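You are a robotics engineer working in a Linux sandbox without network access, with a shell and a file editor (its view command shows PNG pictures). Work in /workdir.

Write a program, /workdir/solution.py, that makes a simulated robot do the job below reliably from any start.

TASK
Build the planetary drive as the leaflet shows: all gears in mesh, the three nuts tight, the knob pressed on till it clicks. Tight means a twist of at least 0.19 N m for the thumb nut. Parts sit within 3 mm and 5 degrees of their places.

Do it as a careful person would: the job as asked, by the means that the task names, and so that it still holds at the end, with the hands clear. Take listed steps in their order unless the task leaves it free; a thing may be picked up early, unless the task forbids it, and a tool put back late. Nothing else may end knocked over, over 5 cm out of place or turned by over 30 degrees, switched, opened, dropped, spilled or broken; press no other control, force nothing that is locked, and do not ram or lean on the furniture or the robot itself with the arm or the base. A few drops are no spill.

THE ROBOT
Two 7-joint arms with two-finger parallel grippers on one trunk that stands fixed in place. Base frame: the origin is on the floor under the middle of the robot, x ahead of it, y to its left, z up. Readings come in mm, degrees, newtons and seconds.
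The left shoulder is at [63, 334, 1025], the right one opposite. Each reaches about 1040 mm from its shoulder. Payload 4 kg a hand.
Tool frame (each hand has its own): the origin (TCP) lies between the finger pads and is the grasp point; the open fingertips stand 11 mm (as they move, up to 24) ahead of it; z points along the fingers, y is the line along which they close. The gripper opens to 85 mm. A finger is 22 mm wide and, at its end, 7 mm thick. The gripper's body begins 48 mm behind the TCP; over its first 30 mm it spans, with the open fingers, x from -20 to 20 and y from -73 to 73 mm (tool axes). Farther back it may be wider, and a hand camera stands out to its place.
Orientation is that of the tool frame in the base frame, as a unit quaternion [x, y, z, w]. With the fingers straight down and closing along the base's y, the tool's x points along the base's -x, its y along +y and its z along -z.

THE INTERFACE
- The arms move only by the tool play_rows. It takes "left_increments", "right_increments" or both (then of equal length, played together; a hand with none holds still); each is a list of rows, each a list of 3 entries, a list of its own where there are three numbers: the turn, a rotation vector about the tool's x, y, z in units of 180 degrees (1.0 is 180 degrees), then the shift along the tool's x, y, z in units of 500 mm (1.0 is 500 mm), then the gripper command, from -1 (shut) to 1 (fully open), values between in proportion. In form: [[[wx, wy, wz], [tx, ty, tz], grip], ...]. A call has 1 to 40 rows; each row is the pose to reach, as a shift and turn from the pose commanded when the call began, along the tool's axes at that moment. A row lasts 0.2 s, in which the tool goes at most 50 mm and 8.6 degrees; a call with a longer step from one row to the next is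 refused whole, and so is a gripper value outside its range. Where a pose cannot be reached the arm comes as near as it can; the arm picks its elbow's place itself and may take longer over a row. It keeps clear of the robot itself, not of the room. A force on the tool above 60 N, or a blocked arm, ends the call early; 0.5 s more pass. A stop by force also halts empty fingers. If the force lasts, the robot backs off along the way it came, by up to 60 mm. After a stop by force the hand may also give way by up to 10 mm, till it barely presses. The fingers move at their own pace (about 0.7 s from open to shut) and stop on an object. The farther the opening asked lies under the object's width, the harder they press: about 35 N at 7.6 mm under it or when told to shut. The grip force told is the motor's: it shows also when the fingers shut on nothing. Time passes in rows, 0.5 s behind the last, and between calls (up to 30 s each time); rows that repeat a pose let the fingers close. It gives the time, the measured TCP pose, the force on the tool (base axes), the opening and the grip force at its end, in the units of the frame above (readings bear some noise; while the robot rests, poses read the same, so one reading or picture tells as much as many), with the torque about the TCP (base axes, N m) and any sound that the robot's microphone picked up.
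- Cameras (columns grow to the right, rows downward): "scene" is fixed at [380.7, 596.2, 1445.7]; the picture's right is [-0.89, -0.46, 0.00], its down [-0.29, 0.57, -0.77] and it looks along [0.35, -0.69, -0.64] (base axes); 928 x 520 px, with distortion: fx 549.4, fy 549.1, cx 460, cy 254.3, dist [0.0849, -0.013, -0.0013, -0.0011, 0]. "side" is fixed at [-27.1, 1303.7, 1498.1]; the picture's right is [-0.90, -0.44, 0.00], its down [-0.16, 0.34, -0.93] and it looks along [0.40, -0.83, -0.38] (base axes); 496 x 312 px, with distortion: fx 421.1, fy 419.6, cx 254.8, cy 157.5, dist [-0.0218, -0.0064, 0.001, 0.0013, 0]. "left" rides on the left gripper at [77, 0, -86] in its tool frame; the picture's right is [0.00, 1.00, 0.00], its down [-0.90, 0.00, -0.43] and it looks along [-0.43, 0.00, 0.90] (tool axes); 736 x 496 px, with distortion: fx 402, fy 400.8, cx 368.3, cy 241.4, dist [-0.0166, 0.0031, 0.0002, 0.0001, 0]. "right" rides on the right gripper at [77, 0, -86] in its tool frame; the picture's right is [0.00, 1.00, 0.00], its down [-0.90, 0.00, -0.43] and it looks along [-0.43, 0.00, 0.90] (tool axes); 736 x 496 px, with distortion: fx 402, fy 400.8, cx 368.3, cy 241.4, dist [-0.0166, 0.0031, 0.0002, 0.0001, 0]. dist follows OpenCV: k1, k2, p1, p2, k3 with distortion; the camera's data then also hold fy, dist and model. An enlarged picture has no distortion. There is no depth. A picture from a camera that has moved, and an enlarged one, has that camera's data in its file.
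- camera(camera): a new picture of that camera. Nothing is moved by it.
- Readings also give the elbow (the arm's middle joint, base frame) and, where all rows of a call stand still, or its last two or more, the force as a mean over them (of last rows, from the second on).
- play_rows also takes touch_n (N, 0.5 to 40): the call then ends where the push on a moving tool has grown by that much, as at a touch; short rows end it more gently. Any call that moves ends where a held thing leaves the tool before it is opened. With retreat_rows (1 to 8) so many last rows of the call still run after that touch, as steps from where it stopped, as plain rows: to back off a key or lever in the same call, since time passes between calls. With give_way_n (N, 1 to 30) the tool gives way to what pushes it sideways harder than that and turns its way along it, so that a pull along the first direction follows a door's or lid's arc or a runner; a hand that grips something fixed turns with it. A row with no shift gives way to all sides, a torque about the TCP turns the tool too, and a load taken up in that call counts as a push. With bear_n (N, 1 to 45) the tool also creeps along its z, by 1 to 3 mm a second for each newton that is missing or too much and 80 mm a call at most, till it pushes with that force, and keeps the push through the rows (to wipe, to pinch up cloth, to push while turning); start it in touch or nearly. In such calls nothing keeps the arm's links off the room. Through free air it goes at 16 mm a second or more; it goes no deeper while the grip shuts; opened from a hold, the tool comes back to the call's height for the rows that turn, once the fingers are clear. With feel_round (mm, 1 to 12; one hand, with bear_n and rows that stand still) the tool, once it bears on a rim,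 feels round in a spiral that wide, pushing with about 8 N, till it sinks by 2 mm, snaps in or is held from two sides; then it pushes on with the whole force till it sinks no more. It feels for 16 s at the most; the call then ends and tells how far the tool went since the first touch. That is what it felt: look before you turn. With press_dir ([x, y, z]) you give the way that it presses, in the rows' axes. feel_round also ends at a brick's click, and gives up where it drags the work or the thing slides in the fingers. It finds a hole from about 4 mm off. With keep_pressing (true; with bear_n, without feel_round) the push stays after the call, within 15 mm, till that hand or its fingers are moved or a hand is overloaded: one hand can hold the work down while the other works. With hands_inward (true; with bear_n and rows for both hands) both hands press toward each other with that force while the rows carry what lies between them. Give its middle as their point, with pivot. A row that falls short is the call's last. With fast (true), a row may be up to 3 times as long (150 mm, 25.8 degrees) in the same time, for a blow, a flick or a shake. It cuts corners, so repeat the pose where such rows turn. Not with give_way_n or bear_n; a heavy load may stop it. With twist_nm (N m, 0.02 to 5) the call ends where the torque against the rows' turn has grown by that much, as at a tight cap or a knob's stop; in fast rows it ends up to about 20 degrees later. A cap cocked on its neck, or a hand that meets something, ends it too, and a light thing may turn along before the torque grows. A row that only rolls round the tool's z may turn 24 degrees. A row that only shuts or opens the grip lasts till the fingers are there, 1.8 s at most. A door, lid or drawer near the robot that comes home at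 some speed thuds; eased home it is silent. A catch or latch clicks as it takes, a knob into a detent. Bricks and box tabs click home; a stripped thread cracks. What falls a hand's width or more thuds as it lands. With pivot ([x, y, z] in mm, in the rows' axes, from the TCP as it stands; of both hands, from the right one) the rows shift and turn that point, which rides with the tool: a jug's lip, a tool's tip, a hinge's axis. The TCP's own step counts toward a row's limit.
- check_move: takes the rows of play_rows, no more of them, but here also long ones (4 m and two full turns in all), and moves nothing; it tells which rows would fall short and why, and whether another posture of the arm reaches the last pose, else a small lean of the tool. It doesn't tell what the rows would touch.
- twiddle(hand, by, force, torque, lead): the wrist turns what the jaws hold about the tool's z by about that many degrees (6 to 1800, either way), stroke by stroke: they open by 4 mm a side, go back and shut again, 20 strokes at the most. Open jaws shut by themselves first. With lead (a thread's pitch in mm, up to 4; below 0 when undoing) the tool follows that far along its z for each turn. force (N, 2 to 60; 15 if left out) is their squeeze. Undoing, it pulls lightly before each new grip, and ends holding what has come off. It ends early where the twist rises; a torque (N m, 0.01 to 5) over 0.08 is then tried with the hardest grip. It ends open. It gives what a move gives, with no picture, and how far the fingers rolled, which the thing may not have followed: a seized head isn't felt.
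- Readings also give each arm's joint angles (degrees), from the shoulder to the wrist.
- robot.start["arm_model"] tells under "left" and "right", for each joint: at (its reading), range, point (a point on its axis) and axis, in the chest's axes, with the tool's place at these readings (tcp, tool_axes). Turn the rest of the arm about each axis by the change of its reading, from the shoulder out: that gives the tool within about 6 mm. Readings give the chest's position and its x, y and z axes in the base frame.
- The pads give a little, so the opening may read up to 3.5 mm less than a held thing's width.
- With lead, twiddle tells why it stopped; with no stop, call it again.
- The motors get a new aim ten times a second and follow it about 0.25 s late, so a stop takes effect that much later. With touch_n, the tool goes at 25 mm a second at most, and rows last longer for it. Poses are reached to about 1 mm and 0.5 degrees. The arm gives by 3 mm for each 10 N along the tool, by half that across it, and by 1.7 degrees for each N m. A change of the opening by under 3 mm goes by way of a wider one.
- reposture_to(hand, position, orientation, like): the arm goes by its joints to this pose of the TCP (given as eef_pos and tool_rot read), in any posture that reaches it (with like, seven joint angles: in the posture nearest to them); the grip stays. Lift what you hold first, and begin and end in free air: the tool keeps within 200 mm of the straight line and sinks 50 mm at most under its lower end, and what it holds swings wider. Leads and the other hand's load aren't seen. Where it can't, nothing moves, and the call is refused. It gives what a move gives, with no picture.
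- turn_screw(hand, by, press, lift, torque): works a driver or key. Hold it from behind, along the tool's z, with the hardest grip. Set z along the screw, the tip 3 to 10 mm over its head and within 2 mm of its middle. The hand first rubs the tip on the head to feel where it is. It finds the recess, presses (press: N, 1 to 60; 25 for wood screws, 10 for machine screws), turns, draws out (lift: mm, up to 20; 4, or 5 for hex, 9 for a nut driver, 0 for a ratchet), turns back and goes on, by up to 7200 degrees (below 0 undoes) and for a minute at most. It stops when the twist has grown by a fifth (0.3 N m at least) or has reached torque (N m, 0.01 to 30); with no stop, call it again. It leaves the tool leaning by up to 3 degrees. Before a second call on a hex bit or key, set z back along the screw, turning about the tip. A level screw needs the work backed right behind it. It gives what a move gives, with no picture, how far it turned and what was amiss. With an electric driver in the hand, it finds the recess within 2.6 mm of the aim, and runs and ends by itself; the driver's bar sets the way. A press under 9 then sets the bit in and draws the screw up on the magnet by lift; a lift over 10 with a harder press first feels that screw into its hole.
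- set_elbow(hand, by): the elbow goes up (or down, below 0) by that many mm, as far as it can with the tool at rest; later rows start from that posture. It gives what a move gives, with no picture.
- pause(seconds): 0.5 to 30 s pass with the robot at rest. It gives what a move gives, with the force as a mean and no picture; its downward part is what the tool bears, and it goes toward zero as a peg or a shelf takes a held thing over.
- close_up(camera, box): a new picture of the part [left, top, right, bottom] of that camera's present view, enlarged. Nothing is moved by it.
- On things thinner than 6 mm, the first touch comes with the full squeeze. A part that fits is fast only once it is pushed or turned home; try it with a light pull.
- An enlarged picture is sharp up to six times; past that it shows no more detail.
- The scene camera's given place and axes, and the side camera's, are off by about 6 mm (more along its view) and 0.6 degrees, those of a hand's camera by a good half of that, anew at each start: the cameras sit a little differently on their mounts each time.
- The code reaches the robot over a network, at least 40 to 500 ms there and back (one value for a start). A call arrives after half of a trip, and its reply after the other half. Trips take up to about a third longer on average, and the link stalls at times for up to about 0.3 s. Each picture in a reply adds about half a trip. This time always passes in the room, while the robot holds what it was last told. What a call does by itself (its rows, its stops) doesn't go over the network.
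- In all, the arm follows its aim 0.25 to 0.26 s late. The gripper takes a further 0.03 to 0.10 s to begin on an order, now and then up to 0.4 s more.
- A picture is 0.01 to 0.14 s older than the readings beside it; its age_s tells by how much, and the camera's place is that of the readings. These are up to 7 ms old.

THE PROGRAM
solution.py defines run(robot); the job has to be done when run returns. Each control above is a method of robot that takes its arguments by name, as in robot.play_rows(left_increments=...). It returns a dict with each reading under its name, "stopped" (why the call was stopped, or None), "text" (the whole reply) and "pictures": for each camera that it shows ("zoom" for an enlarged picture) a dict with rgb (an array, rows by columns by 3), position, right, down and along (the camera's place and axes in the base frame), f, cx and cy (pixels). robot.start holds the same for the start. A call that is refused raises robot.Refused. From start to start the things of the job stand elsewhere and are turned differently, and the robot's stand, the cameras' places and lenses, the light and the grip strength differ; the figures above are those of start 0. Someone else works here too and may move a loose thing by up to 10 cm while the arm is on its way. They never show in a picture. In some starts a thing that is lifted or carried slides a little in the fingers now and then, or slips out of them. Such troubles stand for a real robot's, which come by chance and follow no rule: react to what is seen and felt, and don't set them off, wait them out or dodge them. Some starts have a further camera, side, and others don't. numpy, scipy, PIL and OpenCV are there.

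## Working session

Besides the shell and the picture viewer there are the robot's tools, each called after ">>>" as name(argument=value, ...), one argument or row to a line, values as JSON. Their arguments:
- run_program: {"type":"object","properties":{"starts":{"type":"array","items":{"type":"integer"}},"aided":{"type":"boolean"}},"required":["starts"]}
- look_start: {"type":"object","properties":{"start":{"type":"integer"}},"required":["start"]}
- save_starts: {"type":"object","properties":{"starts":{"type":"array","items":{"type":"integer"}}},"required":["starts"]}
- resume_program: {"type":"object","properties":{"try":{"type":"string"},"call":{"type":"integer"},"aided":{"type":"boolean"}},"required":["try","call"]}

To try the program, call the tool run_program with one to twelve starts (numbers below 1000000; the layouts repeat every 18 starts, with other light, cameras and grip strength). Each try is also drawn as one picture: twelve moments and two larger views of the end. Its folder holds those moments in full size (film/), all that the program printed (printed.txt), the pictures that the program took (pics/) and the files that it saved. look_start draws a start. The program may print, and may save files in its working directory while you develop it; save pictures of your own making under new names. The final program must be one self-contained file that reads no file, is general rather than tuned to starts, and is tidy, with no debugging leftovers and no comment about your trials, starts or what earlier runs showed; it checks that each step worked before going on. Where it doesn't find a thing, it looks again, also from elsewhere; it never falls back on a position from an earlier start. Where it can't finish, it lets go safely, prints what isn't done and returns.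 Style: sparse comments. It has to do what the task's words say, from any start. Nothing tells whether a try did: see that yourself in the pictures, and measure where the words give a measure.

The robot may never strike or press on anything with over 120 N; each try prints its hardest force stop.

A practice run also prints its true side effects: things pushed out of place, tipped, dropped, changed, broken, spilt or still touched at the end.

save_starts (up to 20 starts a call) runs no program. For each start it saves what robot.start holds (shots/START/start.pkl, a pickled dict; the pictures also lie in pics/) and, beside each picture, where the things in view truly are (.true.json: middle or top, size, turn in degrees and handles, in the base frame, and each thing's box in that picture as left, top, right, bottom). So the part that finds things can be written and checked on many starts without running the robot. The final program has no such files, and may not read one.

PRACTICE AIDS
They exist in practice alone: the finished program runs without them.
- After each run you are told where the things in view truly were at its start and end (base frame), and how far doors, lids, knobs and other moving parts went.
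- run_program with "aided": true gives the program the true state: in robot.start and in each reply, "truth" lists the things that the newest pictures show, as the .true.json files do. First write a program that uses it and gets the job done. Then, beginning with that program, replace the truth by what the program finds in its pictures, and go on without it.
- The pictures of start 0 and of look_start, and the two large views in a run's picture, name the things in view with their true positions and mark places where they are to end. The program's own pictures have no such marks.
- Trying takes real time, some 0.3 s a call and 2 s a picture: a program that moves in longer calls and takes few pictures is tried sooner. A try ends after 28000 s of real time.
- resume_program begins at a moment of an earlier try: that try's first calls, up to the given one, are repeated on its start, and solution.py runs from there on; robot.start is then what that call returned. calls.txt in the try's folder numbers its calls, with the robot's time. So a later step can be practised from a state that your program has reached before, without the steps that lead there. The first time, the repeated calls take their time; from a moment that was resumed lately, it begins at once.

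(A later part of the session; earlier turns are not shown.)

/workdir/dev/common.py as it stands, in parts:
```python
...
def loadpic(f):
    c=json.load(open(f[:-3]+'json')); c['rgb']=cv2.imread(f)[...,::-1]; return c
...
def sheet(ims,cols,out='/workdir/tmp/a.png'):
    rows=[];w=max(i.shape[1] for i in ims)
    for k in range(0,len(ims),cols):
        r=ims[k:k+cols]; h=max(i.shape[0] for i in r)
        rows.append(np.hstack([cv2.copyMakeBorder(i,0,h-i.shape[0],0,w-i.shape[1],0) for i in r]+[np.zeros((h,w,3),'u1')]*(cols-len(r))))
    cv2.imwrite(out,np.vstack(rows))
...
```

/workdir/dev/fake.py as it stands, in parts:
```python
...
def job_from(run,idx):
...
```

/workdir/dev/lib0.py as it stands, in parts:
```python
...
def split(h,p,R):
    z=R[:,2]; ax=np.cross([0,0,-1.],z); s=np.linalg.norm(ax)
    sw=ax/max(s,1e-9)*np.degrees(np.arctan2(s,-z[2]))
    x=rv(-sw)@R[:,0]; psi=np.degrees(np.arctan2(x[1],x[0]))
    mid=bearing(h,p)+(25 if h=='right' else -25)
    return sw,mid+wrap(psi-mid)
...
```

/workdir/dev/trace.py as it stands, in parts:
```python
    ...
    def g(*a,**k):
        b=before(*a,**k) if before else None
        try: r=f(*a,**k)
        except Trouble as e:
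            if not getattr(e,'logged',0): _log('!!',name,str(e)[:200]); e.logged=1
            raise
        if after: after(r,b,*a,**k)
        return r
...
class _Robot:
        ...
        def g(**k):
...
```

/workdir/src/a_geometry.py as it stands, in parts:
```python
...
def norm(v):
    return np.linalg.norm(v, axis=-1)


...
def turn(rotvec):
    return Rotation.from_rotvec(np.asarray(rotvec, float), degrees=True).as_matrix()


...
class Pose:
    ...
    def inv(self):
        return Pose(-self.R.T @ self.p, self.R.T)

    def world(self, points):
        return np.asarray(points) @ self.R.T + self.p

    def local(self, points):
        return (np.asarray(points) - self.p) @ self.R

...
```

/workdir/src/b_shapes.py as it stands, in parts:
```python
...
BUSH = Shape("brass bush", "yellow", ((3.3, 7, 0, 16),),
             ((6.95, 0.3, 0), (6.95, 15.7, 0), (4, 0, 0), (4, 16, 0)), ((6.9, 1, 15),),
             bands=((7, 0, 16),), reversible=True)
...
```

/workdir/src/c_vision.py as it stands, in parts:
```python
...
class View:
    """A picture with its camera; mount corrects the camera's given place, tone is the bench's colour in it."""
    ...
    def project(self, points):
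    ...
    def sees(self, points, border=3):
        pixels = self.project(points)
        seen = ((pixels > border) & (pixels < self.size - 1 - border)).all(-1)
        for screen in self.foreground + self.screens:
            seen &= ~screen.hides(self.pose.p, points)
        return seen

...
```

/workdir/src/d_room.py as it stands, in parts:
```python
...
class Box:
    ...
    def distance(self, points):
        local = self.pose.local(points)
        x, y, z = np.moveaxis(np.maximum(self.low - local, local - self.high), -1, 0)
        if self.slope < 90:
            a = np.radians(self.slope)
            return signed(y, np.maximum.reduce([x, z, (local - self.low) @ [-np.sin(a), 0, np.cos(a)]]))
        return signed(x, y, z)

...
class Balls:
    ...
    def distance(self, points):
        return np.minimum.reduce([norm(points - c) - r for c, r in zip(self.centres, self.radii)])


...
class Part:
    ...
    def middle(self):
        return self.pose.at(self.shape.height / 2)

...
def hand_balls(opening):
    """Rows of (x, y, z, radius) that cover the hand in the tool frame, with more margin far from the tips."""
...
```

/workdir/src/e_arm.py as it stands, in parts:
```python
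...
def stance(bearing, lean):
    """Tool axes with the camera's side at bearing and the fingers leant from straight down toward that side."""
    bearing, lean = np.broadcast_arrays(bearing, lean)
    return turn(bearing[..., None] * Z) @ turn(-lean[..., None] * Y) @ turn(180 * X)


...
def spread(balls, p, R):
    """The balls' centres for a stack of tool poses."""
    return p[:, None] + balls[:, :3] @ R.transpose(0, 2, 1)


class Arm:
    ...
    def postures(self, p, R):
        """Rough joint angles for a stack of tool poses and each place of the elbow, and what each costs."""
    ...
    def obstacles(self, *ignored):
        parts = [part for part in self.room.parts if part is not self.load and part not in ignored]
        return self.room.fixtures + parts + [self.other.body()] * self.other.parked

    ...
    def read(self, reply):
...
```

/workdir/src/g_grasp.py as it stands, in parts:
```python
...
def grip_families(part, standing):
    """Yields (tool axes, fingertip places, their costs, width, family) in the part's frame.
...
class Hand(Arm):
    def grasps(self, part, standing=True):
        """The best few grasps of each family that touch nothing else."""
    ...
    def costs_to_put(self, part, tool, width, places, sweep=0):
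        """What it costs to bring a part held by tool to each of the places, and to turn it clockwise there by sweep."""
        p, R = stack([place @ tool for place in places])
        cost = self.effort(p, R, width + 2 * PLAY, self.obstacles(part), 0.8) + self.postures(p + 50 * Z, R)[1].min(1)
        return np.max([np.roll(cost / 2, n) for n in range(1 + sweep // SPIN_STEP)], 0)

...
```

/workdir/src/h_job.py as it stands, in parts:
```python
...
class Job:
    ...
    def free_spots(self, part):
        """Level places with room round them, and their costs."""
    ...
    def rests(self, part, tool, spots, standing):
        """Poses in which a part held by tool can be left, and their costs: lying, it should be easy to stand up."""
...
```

```bash
cd /workdir && python3 - <<'E'
import re,glob,numpy as np
np.set_printoptions(precision=2,suppress=True,linewidth=200)
for f in sorted(glob.glob('runs/01[35]*/trace.txt')):
    last=None; same=[]; cross=[]; ins=[]; step=None; cal=[]; jig=[]
    for l in open(f):
        if 'calib' in l: cal.append(l.split()[3][0]+l.split()[4])
        m=re.search(r'STEP (\d+)',l)
        if m: step=int(m[1])
        m=re.search(r'inspect (\w+) \[(.*?)\]',l)
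        if m:
            v=np.array(m[2].split(),float)
            if last==m[1] and abs(v).max()<5: same.append(np.r_[v,step])
            last=m[1]
        m=re.search(r'inserted (\w+) \[(.*?)\]',l)
        if m and step<9: ins.append(np.array(m[2].split(),float))
        if 'bear_n' in l: jig.append(step)
    same=np.array(same).reshape(-1,4); ins=np.array(ins).reshape(-1,3)
    r=lambda a:np.sqrt((a[:,:3]**2).mean(0)) if len(a) else '-'
    print(f[5:16],cal,'bare',r(same[same[:,3]<8]),'covered',r(same[same[:,3]>=8]),'ins',r(ins),'z',ins[:,2].mean().round(1) if len(ins) else '',jig)
E
grep -h "stayed False" runs/015*/trace.txt | awk '{print $5}' | tr '\n' ' '; echo; grep -B8 -A8 "inserted False" runs/015_start2/trace.txt | cut -c1-130 | head -30; awk '/STEP 5 /{f=1} f' runs/015_start2/trace.txt | head -7 | cut -c1-150
```

```text
013_start11 ['l8', 'cthe'] bare - covered - ins - z  []
013_start15 ['l6', 'r6'] bare [0.24 0.24 0.34] covered [0.36 0.63 0.45] ins [0.77 0.73 1.08] z 0.8 [1, 3, 3, 3, 3, 3, 3, 4, 4, 4, 5, 5, 5, 6, 7]
015_start0/ ['l8', 'r6'] bare - covered - ins - z  []
015_start1/ ['l8', 'r6'] bare [0.49 0.22 0.23] covered - ins [0.64 0.27 0.77] z -0.6 []
015_start10 ['l6'] bare [0.14 0.2  0.26] covered [0.18 0.17 0.23] ins [0.55 0.77 0.91] z 0.0 [1, 4]
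015_start11 ['l6', 'r6'] bare [0.26 0.2  0.22] covered [0.34 0.65 0.93] ins [0.62 0.43 0.64] z 0.3 [0, 2]
015_start2/ ['l8', 'r6'] bare [0.31 0.34 0.53] covered [0.45 0.56 1.  ] ins [0.58 0.82 5.11] z 1.8 [0, 0, 2, 2, 2, 6, 7]
015_start3/ ['l6', 'r6'] bare [0.1  0.2  0.12] covered [0.22 0.24 0.19] ins [0.56 0.19 1.39] z 0.0 [0]
015_start4/ ['l6'] bare [0.08 1.02 0.06] covered - ins [5.17 2.08 2.44] z -2.4 [0, 0]
015_start5/ ['l8', 'r6'] bare [0.21 0.2  0.26] covered [0.22 0.26 0.14] ins [0.52 0.57 1.13] z 0.3 []
015_start9/ ['l8', 'r6'] bare - covered - ins - z  []
0 0 0.76 0.66 0.67 0 
248 c132   offer [ 715.5  -106.38  828.91]
252 c133      {'touch_n': 4} STOP [ 716.5 -106.5  854.1] [-0.8  0.9 -0.3] 14.0
253 c134      {'touch_n': 5} STOP [ 716.5 -106.5  854.2] [-0.4 -0.1  0.3] 14.0
259 c135      {'bear_n': 2.5}  [ 716.1 -107.   854. ] [-2.8  0.   2.7] 14.0
261 c136      {'touch_n': 8} STOP [ 716.2 -106.7  853.9] [-2.8  0.4  1.1] 14.0
268 c137      {'bear_n': 4.0}  [ 716.  -106.9  853.6] [-3.9  0.1  4.5] 14.0
270 c138      {'touch_n': 12} STOP [ 716.7 -106.9  845. ] [-1.9  0.8 -0.1] 13.4
277 c139      {'bear_n': 6.0}  [ 716.4 -106.8  843.4] [-3.2  0.9  4.4] 12.8
277 c139   inserted False [ 1.   -0.41 15.48]
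282 c144   inspect right [ 0.06  0.18 -0.03] 0.09 0.8 0.8
284 c146   stayed True 0.87
284 c147   load [-1.64 -0.04 -0.68] [-0.11 -7.33 -0.2 ] [0.63, 0.91] 0.91 12.8
286 c149   load [-0.04  0.01  0.06] [0.09 0.04 0.02] [0.93, 0.93] 0.93 12.8
286 c149   offer [ 714.44 -106.17  828.75]
289 c150      {'touch_n': 4} STOP [ 714.3 -106.8  852.6] [-0.2  0.4  0.3] 12.8
292 c151      {'touch_n': 5}  [ 713.5 -106.7  826.6] [-5.   0.9  1.3] 12.8
292 c151   inserted True [-0.83 -0.51 -1.19]
405 c225 STEP 5 planet gear
413 c229   locate planet gear 2 [742.55 295.7  751.9 ] tilt 0 0.45
418 c231   locate planet gear 3 [742.55 295.7  751.9 ] tilt 0 0.31
429 c237 spot [('gear', 662, 251, 2.6)]
429 c237 !! carry_out no planet gear lies where one seemed to
429 c237 recover
432 c238 STEP 5 planet gear
```

```bash
cd /workdir && awk '/STEP 2 /{f=1} f' runs/015_start2/trace.txt | head -9 | cut -c1-150; grep calib runs/013_start15/trace.txt; awk '/STEP 3 /{f=1} f' runs/013_start15/trace.txt | head -58 | cut -c1-125
```

```text
222 c114 STEP 2 brass bush
227 c118   locate brass bush 2 [ 552.91 -240.53  740.1 ] tilt 0 0.79
239 c123      {'touch_n': 5}  [ 553.9 -239.2  766.9] [-0.1 -0.2 -0.1] 23.6
240 c124   reach right brass bush lean 8 world 8 cost 1.35 glance 0.96 ()
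244 c127   load [-1.43  0.44  2.3 ] [-0.08  2.8   0.01] [0.81, 0.91] 0.91 14.0
247 c129   stayed True 0.87
247 c130   load [ 0.17  0.01 -0.3 ] [ 0.02 -0.08  0.  ] [0.89, 0.9] 0.9 14.0
248 c132   load [ 0.07 -0.02 -0.07] [0.19 0.05 0.02] [0.89, 0.89] 0.89 14.0
248 c132   offer [ 715.5  -106.38  828.91]
47 c15 calib left 6 [ 5.56 -0.67 -7.47] [-0.02  0.03  4.79]
102 c36 calib right 6 [-0.08  2.17 -3.43] [0.03 0.   4.83]
320 c142 STEP 3 planet gear
333 c147   inspect left [-0.4   0.3  -0.59] -0.02 0.68 0.68
340 c151   locate planet gear 2 [559.66 285.2  741.51] tilt 1 0.5
348 c153   locate planet gear 3 [559.71 285.   741.54] tilt 0 0.48
370 c158      {'touch_n': 5}  [558.4 285.1 768. ] [-0.3 -0.2  0.2] 59.9
372 c159   reach left planet gear lean 24 world 24 cost 1.46 glance 0.8 ()
376 c162   load [ 0.26  0.24 -0.31] [ 0.17 -0.92 -0.09] [0.63, 0.65] 0.65 49.6
381 c164   stayed True 0.81
381 c165   load [0.06 0.01 0.01] [-0.03  0.19 -0.06] [0.64, 0.64] 0.64 49.6
385 c168   load [ 0.05 -0.03 -0.  ] [0.13 0.28 0.1 ] [0.65, 0.65] 0.65 49.6
387 c169   offer [774.94 -72.15 823.74]
391 c170      {'touch_n': 4} STOP [776.1 -72.3 824.5] [-0.2  0.6 -0.2] 49.6
393 c171      {'touch_n': 5}  [775.9 -72.5 824.5] [ 0.3 -0.6  3.6] 49.6
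400 c172      {'bear_n': 2.5}  [775.5 -73.3 824.1] [-0.8 -1.8  2.9] 49.6
401 c173      {'touch_n': 8}  [775.7 -73.  824.1] [-0.6 -0.4  4.6] 49.6
408 c174      {'bear_n': 4.0}  [775.8 -72.5 824.4] [ 0.1 -1.9  0.9] 49.6
410 c175      {'touch_n': 12}  [775.8 -72.5 824.3] [-1.9  0.3  7.5] 49.6
416 c176      {'bear_n': 6.0}  [776.2 -72.6 824.3] [ 0.4 -1.4  4.7] 49.6
416 c176   inserted False [ 1.02 -0.49  1.63]
424 c181   inspect left [-0.06 -0.23 -0.12] -0.06 0.66 0.66
427 c183   stayed True 0.78
427 c184   load [-0.    0.05 -0.04] [ 0.11 -1.06  0.1 ] [0.64, 0.67] 0.67 49.6
433 c188   load [-0.11 -0.01  0.1 ] [-0.  0. -0.] [0.66, 0.64] 0.66 49.6
433 c188   offer [774.94 -71.84 823.69]
438 c189      {'touch_n': 4} STOP [774.7 -71.5 824.2] [-0.2 -0.5  1.1] 49.6
439 c190      {'touch_n': 5}  [774.8 -71.6 824.2] [-0.9  0.   3. ] 49.6
446 c191      {'bear_n': 2.5}  [773.9 -72.2 824. ] [ 0.6 -0.8  2.3] 49.6
448 c192      {'touch_n': 8}  [774.6 -71.9 824. ] [-1.4 -1.5  5.1] 49.6
454 c193      {'bear_n': 4.0}  [774.8 -72.2 823.9] [-0.8 -1.2  3.6] 49.6
456 c194      {'touch_n': 12}  [774.7 -72.2 824. ] [ 1.3 -1.7  6.2] 49.6
463 c195      {'bear_n': 6.0}  [775.7 -71.4 823.9] [ 0.1 -1.2  5.5] 49.6
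463 c195   inserted True [0.51 0.3  1.25]
474 c202   inspect left [-0.06 -0.31 -0.04] 0.06 0.69 0.69
474 c202   seated [0.29 0.95 0.12] 0.15 0.62
474 c202 STEP 4 planet gear
482 c206   locate planet gear 2 [728.62 268.79 749.09] tilt 0 0.51
495 c211      {'touch_n': 5}  [728.4 272.1 773.3] [-0.4 -0.4 -0.1] 60.2
499 c214   reach left planet gear lean 16 world 16 cost 1.29 glance 0.77 ()
504 c217   load [ 0.38  0.24 -0.88] [-0.02 -0.66 -0.32] [0.63, 0.65] 0.65 49.4
509 c219   stayed True 0.66
509 c220   load [ 0.03 -0.01 -0.04] [ 0.04 -0.32  0.08] [0.68, 0.68] 0.68 49.4
516 c225   load [-0.03 -0.    0.02] [-0.06  0.2  -0.05] [0.68, 0.68] 0.68 49.4
518 c226   offer [715.08 -39.21 824.47]
522 c227      {'touch_n': 4} STOP [716.4 -39.8 825.4] [0.2 1.  0.5] 49.4
524 c228      {'touch_n': 5}  [716.1 -39.8 825.3] [-1.1  1.1  4.7] 49.4
531 c229      {'bear_n': 2.5}  [714.3 -39.8 825.2] [ 0.3 -0.6  2.2] 49.4
532 c230      {'touch_n': 8}  [715.5 -39.2 825.1] [-1.3  1.1  5.3] 49.4
539 c231      {'bear_n': 4.0}  [716.4 -40.3 825. ] [ 0.8 -1.6  3.1] 49.4
541 c232      {'touch_n': 12}  [716.4 -40.3 824.9] [-0.5  0.4  6.8] 49.4
548 c233      {'bear_n': 6.0}  [716.7 -40.4 824.9] [0.  0.7 5.1] 49.4
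548 c233   inserted True [ 1.36 -1.32  1.43]
559 c240   inspect left [0.23 0.2  0.18] -0.07 0.69 0.69
559 c240   seated [ 0.68 -1.    0.09] 0.64 0.59
559 c240 STEP 5 planet gear
566 c244   locate planet gear 2 [535.08  44.05 741.09] tilt 1 0.49
576 c246   locate planet gear 3 [535.22  44.04 741.14] tilt 0 0.46
591 c251      {'touch_n': 5}  [536.3  44.8 766.6] [ 0.8 -1.  -0.3] 60.2
591 c251   reach left planet gear lean 16 world 16 cost 1.43 glance 0.77 ()
```

```bash
cd /workdir && cat > tmp/t1.py <<'E'
exec(open('/workdir/dev/fake.py').read())
j=job_from('015_start4',174); arm=j.hand
part=[p for p in j.room.parts if p.shape is BUSH and p.pose.tilt>60][0]; part.doubt=0
print(part.pose.p,part.pose.axis,part.foot,j.room.level,j.room.bench.local(part.middle),j.room.bench.yaw)
spots=list(j.free_spots(part)); print([(s.round().tolist(),round(c,1)) for s,c in spots])
for dz in (0,.5,1,2):
  for pose in [part.pose+dz*Z,(part.pose+dz*Z)@Pose(16*Z,turn(180*X))]:
    q=Part(BUSH,pose); j.room.parts.remove(part); j.room.parts.append(q)
    G=arm.grasps(q,True); print(dz,len(list(grip_families(q,True))),len(G),[(round(np.degrees(np.arctan2(g.tool.R[2,0],-g.tool.R[2,2]))),round(g.cost,1)) for g in G[:8]])
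    j.room.parts.remove(q); j.room.parts.append(part)
E
python3 tmp/t1.py
```

```text
[393.17 490.59 747.86] [-0.85  0.52 -0.  ] 740.82183537 740.55 [ 53.48 503.69   7.29] 45.1
[([386.0, 495.0, 741.0], np.float64(3.5)), ([224.0, 656.0, 741.0], np.float64(3.9)), ([369.0, 630.0, 749.0], np.float64(4.2)), ([564.0, 317.0, 741.0], np.float64(4.2)), ([437.0, 529.0, 741.0], np.float64(4.3))]
0 74 0 []
0 74 0 []
0.5 74 0 []
0.5 74 0 []
1 74 0 []
1 74 0 []
2 74 2 [(64, np.float64(4.4)), (64, np.float64(5.2))]
2 74 2 [(64, np.float64(3.5)), (64, np.float64(4.4))]
```

```bash
cd /workdir && awk '/STEP 0 /{f=1} f' runs/015_start0/trace.txt | head -12 | cut -c1-150;  awk '/STEP 0 /{f=1} f' runs/015_start9/trace.txt | head -22 | cut -c1-150; ls runs/015_start0/pics | sed -n '40,60p' | tr '\n' ' '
```

```text
137 c51 STEP 0 brass bush
150 c55   inspect right [ 0.67 -0.07 -0.03] 0.27 0.74 0.74
157 c59   locate brass bush 2 [ 657.05 -522.21  747.54] tilt 92 0.66
170 c63   locate brass bush 3 [ 657.   -521.63  747.29] tilt 92 0.62
184 c68   inspect left [-1.07 -0.2   0.03] -0.2 0.68 0.68
184 c68 rearrange
194 c73   inspect right [ 0.74  0.17 -0.27] 0.12 0.76 0.76
205 c78   inspect left [-0.8   0.03  0.56] -0.1 0.69 0.69
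215 c83   inspect right [ 0.85  0.04 -0.23] 0.15 0.75 0.75
226 c88   inspect left [-0.74 -0.06 -0.06] -0.24 0.68 0.68
232 c92   locate gear cover 2 [ 757.59 -443.    749.55] tilt 0 0.86
246 c97   inspect right [0.68 0.35 0.05] 0.2 0.73 0.73
118 c47 STEP 0 brass bush
131 c51   inspect right [-0.06 -0.55 -0.56] 0.07 0.74 0.74
136 c55   locate brass bush 2 [ 844.92 -354.8   746.94] tilt 87 0.65
143 c57   locate brass bush 3 [ 844.8  -355.02  747.56] tilt 90 0.68
159 c62   inspect left [0.06 0.02 0.87] 0.07 0.64 0.64
159 c62 rearrange
171 c67   inspect right [-0.05  0.09 -1.18] -0.09 0.64 0.64
184 c72   inspect left [-0.13 -0.2   0.99] 0.05 0.63 0.63
198 c77   inspect right [ 0.2   0.26 -0.78] -0.11 0.62 0.62
209 c82      {'touch_n': 5}  [ 829.1 -354.8  768.8] [-0.6  0.   0.1] 24.1
211 c84   reach right brass bush lean 100 world 10 cost 14.3 glance 0.88 ()
216 c87   load [ 0.8   0.12 -0.62] [-0.02  0.21  0.13] [0.88, 0.88] 0.88 12.9
216 c87 !! set_down the brass bush can't be brought to its place as it is held
216 c87 recover
221 c89 !! set_down the brass bush can't be brought to its place as it is held
221 c89 recover
225 c91 !! set_down the brass bush can't be brought to its place as it is held
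225 c91 recover
228 c92 !! set_down the brass bush can't be brought to its place as it is held
228 c92 recover
231 c93 !! set_down the brass bush can't be brought to its place as it is held
236 c94      {'touch_n': 3} STOP [ 829.4 -352.1  767. ] [0.5 0.8 1.3] 12.9
051_right.png 054_right.json 054_right.png 056_right.json 056_right.png 059_right.json 059_right.png 061_right.json 061_right.png 063_right.json 063_right.png 066_right.json 066_right.png 069_zoom.json 069_zoom.png 071_zoom.json 071_zoom.png 073_zoom.json 073_zoom.png 076_zoom.json 076_zoom.png 
```

```bash
cd /workdir && cat > tmp/t2.py <<'E'
exec(open('/workdir/dev/fake.py').read())
ims=[]
for run,pt in (('015_start0',[656,-514,747]),('015_start9',[845,-355,747])):
    j=job_from(run,-1); S=[eval(l) for l in open(f'runs/{run}/states.txt')][-1]; m=S['arms'][1][0]; m=Pose(np.array(m[0]),turn(m[1]))
    best=[]
    for f in sorted(glob.glob(f'runs/{run}/pics/*_right.png')):
        v=View(loadpic(f),m)
        if v.sees(np.array([pt]),60)[0]: best.append((norm(v.pose.p-pt),f,v))
    _,f,v=min(best,key=lambda b:b[0]); im=(255*(v.rgb[...,::-1]/255)**.7).astype('u1'); K=2
    im=cv2.resize(im,None,fx=K,fy=K,interpolation=cv2.INTER_CUBIC); R=j.room
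    def seg(P,c): cv2.polylines(im,[((v.project(P)+.5)*K).astype('i4')],False,c,1)
    seg(R.bench.world(np.linspace([0,-2,0],[R.depth,-2,0],30)),(0,0,255))
    for b in R.furniture[2:]+R.boards:
        l,h=b.low,b.high; z=8 if b in R.boards else 0; seg(b.pose.world([[l[0],l[1],z],[h[0],l[1],z],[h[0],h[1],z],[l[0],h[1],z],[l[0],l[1],z]]),(0,255,0))
    c=(v.project(np.array(pt))*K).astype(int); ims.append(cv2.getRectSubPix(im,(620,520),tuple(map(float,c))))
    print(run,R.bench.p,R.bench.yaw,[(p.shape.name,p.middle.round(),R.bench.local(p.middle).round(),p.pose.axis,p.doubt) for p in R.parts if norm(p.middle-pt)<130])
sheet(ims,2)
E
python3 tmp/t2.py
```

```text
015_start0 [ 516.19 -527.53  741.25] -0.1 [('gear cover', array([ 758., -443.,  758.]), array([241.,  85.,  17.]), array([ 0., -0.,  1.]), 0.0), ('brass bush', array([ 656., -514.,  747.]), array([140.,  13.,   6.]), array([-0.06,  1.  , -0.03]), 0.0)]
015_start9 [ 516.61 -627.6   741.26] -0.1 [('brass bush', array([ 837., -354.,  749.]), array([320., 274.,   8.]), array([0., 0., 1.]), 2.607828601115008), ('thumb nut', array([ 735., -366.,  756.]), array([218., 262.,  15.]), array([0., 0., 1.]), 2.710995854971137)]
```

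View /workdir/tmp/a.png

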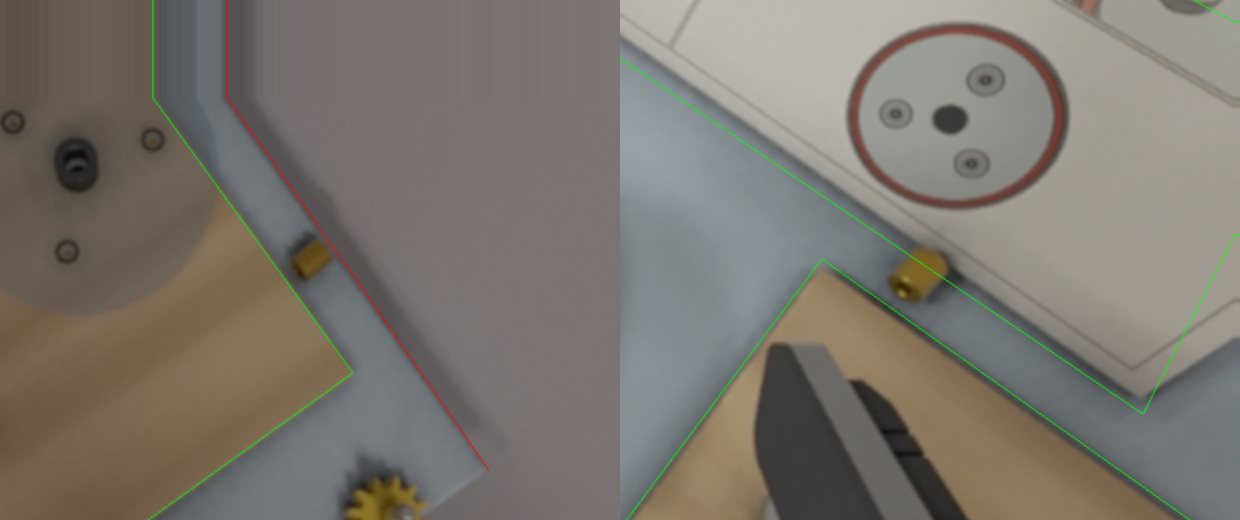

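```bash
cd /workdir && cat > tmp/t1.py <<'E'
exec(open('/workdir/dev/fake.py').read())
L=lambda g:round(np.degrees(np.arctan2(g.tool.R[2,0],-g.tool.R[2,2])))
j=job_from('015_start0',-1); arm=j.hand=j.arms[1]; arm.parked=False
part=[p for p in j.room.parts if p.shape is BUSH and p.pose.tilt>60][0]
spots=list(j.free_spots(part)); print([(s.round().tolist(),round(c,1)) for s,c in spots])
print([ (round(float(o.distance(part.middle)),1)) for o in arm.obstacles(part)])
p0=part.pose
for dz in (0,1,2):
  part.pose=p0+dz*Z
  G=arm.grasps(part,False); print(dz,len(G),[(L(g),round(float(g.cost),1)) for g in G[:8]])
  for g in G[:3]:
    places,cost=j.rests(part,g.tool,spots,False); print(np.min(cost+arm.costs_to_put(part,g.tool,g.width,places)))
part.pose=p0; ob=arm.obstacles(part)
for lean in (-40,-30,-20,20,30,40,50):
    R=stance(90 if lean<0 else -90,lean)[None]; p=part.middle[None]-22*R[:,:,2]; b=hand_balls(19)
    print(lean,arm.postures(p,R)[1].min().round(1),[round(float((o.distance(spread(b,p,R))-b[:,3]).min()),1) for o in ob])
E
python3 tmp/t1.py
```

```text
[([617.0, -384.0, 749.0], np.float64(5.9)), ([630.0, -216.0, 741.0], np.float64(6.0)), ([570.0, 48.0, 741.0], np.float64(6.0)), ([630.0, -288.0, 749.0], np.float64(6.2)), ([762.0, -252.0, 749.0], np.float64(6.3))]
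[6.1, 383.9, 15.5, 185.1, 534.7, 1006.5, 1018.9, 264.8, 868.9, 813.5, 520.3, 17.0, 337.9, 536.0, 53.9, 688.1, 453.2, 729.0, 109.1, 320.2, 260.2, 649.3, 216.7, 361.3, 183.4, 997.6]
0 0 []
1 2 [(-40, 3.6), (-40, 4.6)]
12.184541256216457
12.184541256216457
2 2 [(-40, 2.8), (-40, 3.7)]
12.184541256216457
12.184541256216457
-40 0.0 [-2.5, 307.1, 5.7, 113.0, 450.9, 739.8, 772.7, 156.4, 632.5, 578.9, 333.7, 1.8, 159.1, 337.6, 15.6, 483.4, 281.2, 504.2, 48.8, 160.8, 108.9, 432.8, 77.5, 194.7, 28.8, 691.6]
-30 0.0 [-1.2, 307.1, 4.9, 110.2, 452.1, 792.3, 822.8, 170.2, 682.4, 635.1, 371.5, 2.7, 184.1, 384.3, 22.0, 534.0, 304.5, 561.0, 52.6, 182.1, 123.9, 489.8, 92.4, 216.4, 48.7, 734.9]
-20 0.0 [0.4, 307.0, -3.7, 108.5, 453.8, 848.6, 876.4, 184.6, 734.3, 676.0, 388.1, 4.2, 199.9, 400.7, 27.7, 555.6, 321.2, 592.1, 57.9, 199.2, 142.8, 512.6, 111.6, 234.0, 72.3, 784.3]
20 0.0 [0.4, 307.0, -42.6, 108.5, 453.8, 848.6, 876.4, 203.1, 735.4, 693.0, 429.8, 4.2, 241.2, 441.8, 27.7, 591.2, 363.2, 618.7, 57.9, 240.2, 183.4, 547.1, 148.5, 276.7, 111.0, 784.3]
30 0.0 [-1.2, 307.1, -17.7, 110.2, 452.1, 792.3, 822.8, 190.8, 682.4, 635.1, 391.3, 2.7, 221.2, 395.0, 22.0, 536.9, 336.5, 561.0, 52.6, 220.6, 164.3, 489.8, 130.5, 255.7, 90.5, 734.9]
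40 0.0 [-2.5, 307.1, 5.7, 113.0, 450.9, 739.8, 772.7, 178.9, 632.5, 578.9, 333.7, 1.8, 173.9, 337.6, 15.6, 483.4, 281.9, 504.2, 48.8, 203.0, 145.1, 432.8, 112.9, 225.2, 70.3, 691.6]
50 0.0 [-3.6, 307.1, 6.8, 116.4, 450.2, 693.5, 727.6, 167.5, 586.9, 526.5, 276.2, -0.5, 119.1, 281.1, 8.6, 432.8, 225.4, 450.6, 45.7, 165.6, 126.7, 378.3, 96.8, 177.3, 50.1, 656.9]
```

```bash
cd /workdir && cut -c1-200 runs/011_start15/printed.txt | tail -22; cut -c1-200 runs/010_start15/printed.txt | tail -16
```

```text
 knob-seat [-163.39    5.24  -54.17] tilt 3.4 0.98 [ 1.32 -1.29 -0.06]
 knob-seat [ 0.08 -0.37 42.24] tilt 3.0 0.95 [0.09 0.01 0.73]
 knob-seat [-0.16 -0.52 12.68] tilt 0.4 0.96 [0.21 0.04 0.47]
down [-0.58  0.43  6.75] [-0.1 -0.4 -0.6] ['stopped in row 11 (right hand): the force on the tool change'] ['stopped', 'text', 't', 'stopped in row 11 (right hand)', 'truth', 'pictures']
 knob-seat [-0.26  0.51  7.16] tilt 1.8 0.98 [ 0.39 -0.08  0.41]
down [0.33 0.43 0.04] [ 0.  -0.5  0.9] ['heard: snap', 'stopped in row 11 (right hand): the force on the tool change'] ['stopped', 'text', 't', 'heard', 'stopped in row 11 (right hand)', 'truth', 'pic
 knob-seat [3.59 1.49 5.32] tilt 1.9 0.52 [3.02 0.96 4.64]
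down [ 0.12  0.13 -0.06] [0.7 0.4 1.3] ['stopped in row 5 (right hand): the force on the tool changed'] ['stopped', 'text', 't', 'stopped in row 5 (right hand)', 'truth', 'pictures']
 knob-seat [4.63 1.35 4.76] tilt 9.7 0.52 [ 1.11  0.05 -0.52]
down [ 0.12  0.13 -0.06] [ 0.7 -0.6  1.4] ['stopped in row 5 (right hand): the force on the tool changed'] ['stopped', 'text', 't', 'stopped in row 5 (right hand)', 'truth', 'pictures']
 knob-seat [5.37 0.08 5.97] tilt 11.3 0.59 [ 0.82 -1.45  0.97]
down [ 0.22  0.13 -0.06] [ 0.9 -0.2  0.3] ['stopped in row 5 (right hand): the force on the tool changed'] ['stopped', 'text', 't', 'stopped in row 5 (right hand)', 'truth', 'pictures']
 knob-seat [ 6.11 -0.13  6.74] tilt 13.0 0.61 [ 0.63 -0.47  0.58]
down [ 0.62  0.62 -0.06] [ 1.  -0.5 -0.2] ['stopped in row 5 (right hand): the force on the tool changed'] ['stopped', 'text', 't', 'stopped in row 5 (right hand)', 'truth', 'pictures']
 knob-seat [5.21 0.34 5.24] tilt 9.5 0.67 [-1.59  0.44 -1.29]
down [ 0.22  0.52 -0.06] [ 0.3 -0.4  0.7] ['stopped in row 5 (right hand): the force on the tool changed'] ['stopped', 'text', 't', 'stopped in row 5 (right hand)', 'truth', 'pictures']
 knob-seat [5.47 0.17 5.95] tilt 11.2 0.64 [ 0.5  -0.65  0.35]
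down [ 0.12  0.41 -0.07] [ 1.1 -0.9  1.9] ['stopped in row 5 (right hand): the force on the tool changed'] ['stopped', 'text', 't', 'stopped in row 5 (right hand)', 'truth', 'pictures']
 knob-seat [5.65 0.05 6.25] tilt 11.7 0.63 [ 0.11 -0.43  0.08]
down [ 0.22  0.51 -0.07] [-0.2 -0.2 -0.5] ['stopped in row 4 (right hand): the force on the tool changed'] ['stopped', 'text', 't', 'stopped in row 4 (right hand)', 'truth', 'pictures']
 knob-seat [5.53 0.23 5.99] tilt 11.2 0.64 [-0.29  0.01 -0.39]
[-0.35 -0.48 -0.86]
Traceback (most recent call last):
  File "solution.py", line 1078, in run
    ok=A.play(path[1:]+path[-1:],twist_nm=.3)
  File "solution.py", line 658, in play
    self.read(self.robot.play_rows(**{self.side + "_increments": rows}, **options))
              ~~~~~~~~~~~~~~~~~~~~^^^^^^^^^^^^^^^^^^^^^^^^^^^^^^^^^^^^^^^^^^^^^^^^
Refused: row 1 steps farther than a row can; nothing moved
```

```bash
cd /workdir && cat > solution.py <<'E'
import numpy as np
from scipy.spatial.transform import Rotation
np.set_printoptions(precision=1,suppress=True,linewidth=200)
def run(robot):
    o=robot.pause(seconds=.5); p0=np.array(o['right_eef_pos']); R0=Rotation.from_quat(o['right_tool_rot'])
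    for tag,d,k,n in (('small',.5,{},14),('mid',5,{},14),('big',30,{},10),('touch',5,dict(touch_n=4),10),('zero',0,{},4)):
        E=[]
        for i in range(n):
            s=d if i%2==0 else -d
            o=robot.play_rows(right_increments=[[[0,0,0],[0,0,s/500],1]]*2,**k)
            E.append(np.r_[np.array(o['right_eef_pos'])-p0+[0,0,d*(i%2==0)],(Rotation.from_quat(o['right_tool_rot'])*R0.inv()).as_rotvec(degrees=True)])
        print(tag); print(np.array(E).T[:4])
E
```

```text
(no output)
```

>>> run_program(
  starts=[4],
  aided=true,
)

```text
start 4: the program ran to its end; ended at 55 s after 53 calls; force stops 0; side effects: none; picture: runs/021_start4/film.png
truly, at the start (base frame, mm): drive base middle [561.0, 552.0, 783.0], turned -43.0 degrees; brass bush middle [813.0, 221.0, 748.0], turned 88.0 degrees; planet gear middle [147.0, 732.0, 747.0], turned -151.0 degrees; brass bush middle [557.0, 379.0, 756.0], turned -68.0 degrees; planet gear middle [477.0, 942.0, 747.0], turned -91.0 degrees; brass bush middle [501.0, 450.0, 748.0], turned 169.0 degrees; planet gear middle [289.0, 895.0, 747.0], turned 129.0 degrees; sun gear middle [479.0, 392.0, 762.0], turned 20.0 degrees; ring gear middle [369.0, 634.0, 755.0], turned 137.0 degrees; gear cover middle [776.0, 333.0, 756.0], turned -47.0 degrees; thumb nut middle [439.0, 447.0, 747.0], turned -90.0 degrees; thumb nut middle [859.0, 441.0, 747.0], turned 25.0 degrees; thumb nut middle [704.0, 146.0, 747.0], turned 162.0 degrees; hand knob middle [284.0, 719.0, 758.0], turned 122.0 degrees; door middle [334.0, -334.0, 999.0], turned to 0.0 degrees (shut 0.0, open 100.0); ring gear board middle [369.0, 701.0, 744.0], turned -45.0 degrees
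truly, at the end (base frame, mm): drive base middle [561.0, 552.0, 783.0], turned -43.0 degrees; brass bush middle [813.0, 221.0, 748.0], turned 88.0 degrees; planet gear middle [147.0, 732.0, 747.0], turned -151.0 degrees; brass bush middle [557.0, 379.0, 756.0], turned -68.0 degrees; planet gear middle [477.0, 942.0, 747.0], turned -91.0 degrees; brass bush middle [501.0, 450.0, 748.0], turned 169.0 degrees; planet gear middle [289.0, 895.0, 747.0], turned 129.0 degrees; sun gear middle [479.0, 392.0, 762.0], turned 20.0 degrees; ring gear middle [369.0, 634.0, 755.0], turned 137.0 degrees; gear cover middle [776.0, 333.0, 756.0], turned -47.0 degrees; thumb nut middle [439.0, 447.0, 747.0], turned -90.0 degrees; thumb nut middle [859.0, 441.0, 747.0], turned 25.0 degrees; thumb nut middle [704.0, 146.0, 747.0], turned 162.0 degrees; hand knob middle [284.0, 719.0, 758.0], turned 122.0 degrees; door middle [334.0, -334.0, 999.0], turned to 0.0 degrees (shut 0.0, open 100.0); ring gear board middle [369.0, 701.0, 744.0], turned -45.0 degrees
truly, parts that move: door turns from 0 (shut) to 100 (open) degrees: 0 at the start, 0 to 0 on the way, 0 at the end
small
[[ 0.   0.   0.3  0.4  0.4  0.1  0.1  0.1  0.1  0.1  0.1  0.1  0.1  0.1]
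 [ 0.   0.   0.   0.   0.   0.2 -0.1 -0.1 -0.1  0.   0.1  0.1  0.1  0.1]
 [ 0.5  0.  -0.8 -0.2  0.2  0.8  0.3 -0.2  0.3 -0.2 -0.8 -1.2 -0.8 -1.3]
 [ 0.   0.   0.   0.   0.   0.   0.   0.   0.   0.   0.   0.   0.   0. ]]
mid
[[ 0.5  0.1  0.2  0.4  0.4  0.   0.6  0.6  0.8  0.8 -0.4  0.8 -0.1 -0.2]
 [ 0.3 -0.8 -0.8  0.2  0.2 -0.2 -0.2 -0.4 -0.1 -0.2  0.3 -0.1 -0.2  0. ]
 [-1.2 -1.1 -0.6 -0.3  0.1  0.1  0.1  0.1 -0.6  0.  -0.7 -0.3 -1.3  0. ]
 [ 0.   0.   0.   0.   0.   0.   0.   0.   0.   0.   0.   0.   0.   0. ]]
big
[[-1.3 -1.4  0.   1.1  0.5  2.1  2.   1.5  1.8  1.8]
 [-0.7  0.5 -0.6  0.1 -1.3  0.1 -0.2 -0.3 -0.2 -0.1]
 [-0.7 -1.5 -1.4 -0.1  0.8  1.7  1.9  0.8 -0.1  0.7]
 [ 0.   0.1  0.   0.1  0.   0.1  0.   0.   0.   0.1]]
touch
[[ 1.8  0.7  0.6  0.5  1.9  0.6  0.6  0.6  0.7  0.3]
 [ 0.   0.   0.1 -0.1  0.1  0.1  0.3  0.2  0.3  0.1]
 [-0.2  0.4  0.1  0.1 -0.1  0.  -0.4  0.2 -0.1 -0.3]
 [ 0.   0.   0.   0.   0.   0.   0.   0.   0.   0. ]]
zero
[[ 0.3  0.3  0.3  0.3]
 [ 0.1  0.1  0.1  0.1]
 [-0.5 -0.5 -0.5 -0.5]
 [ 0.   0.   0.   0. ]]
```

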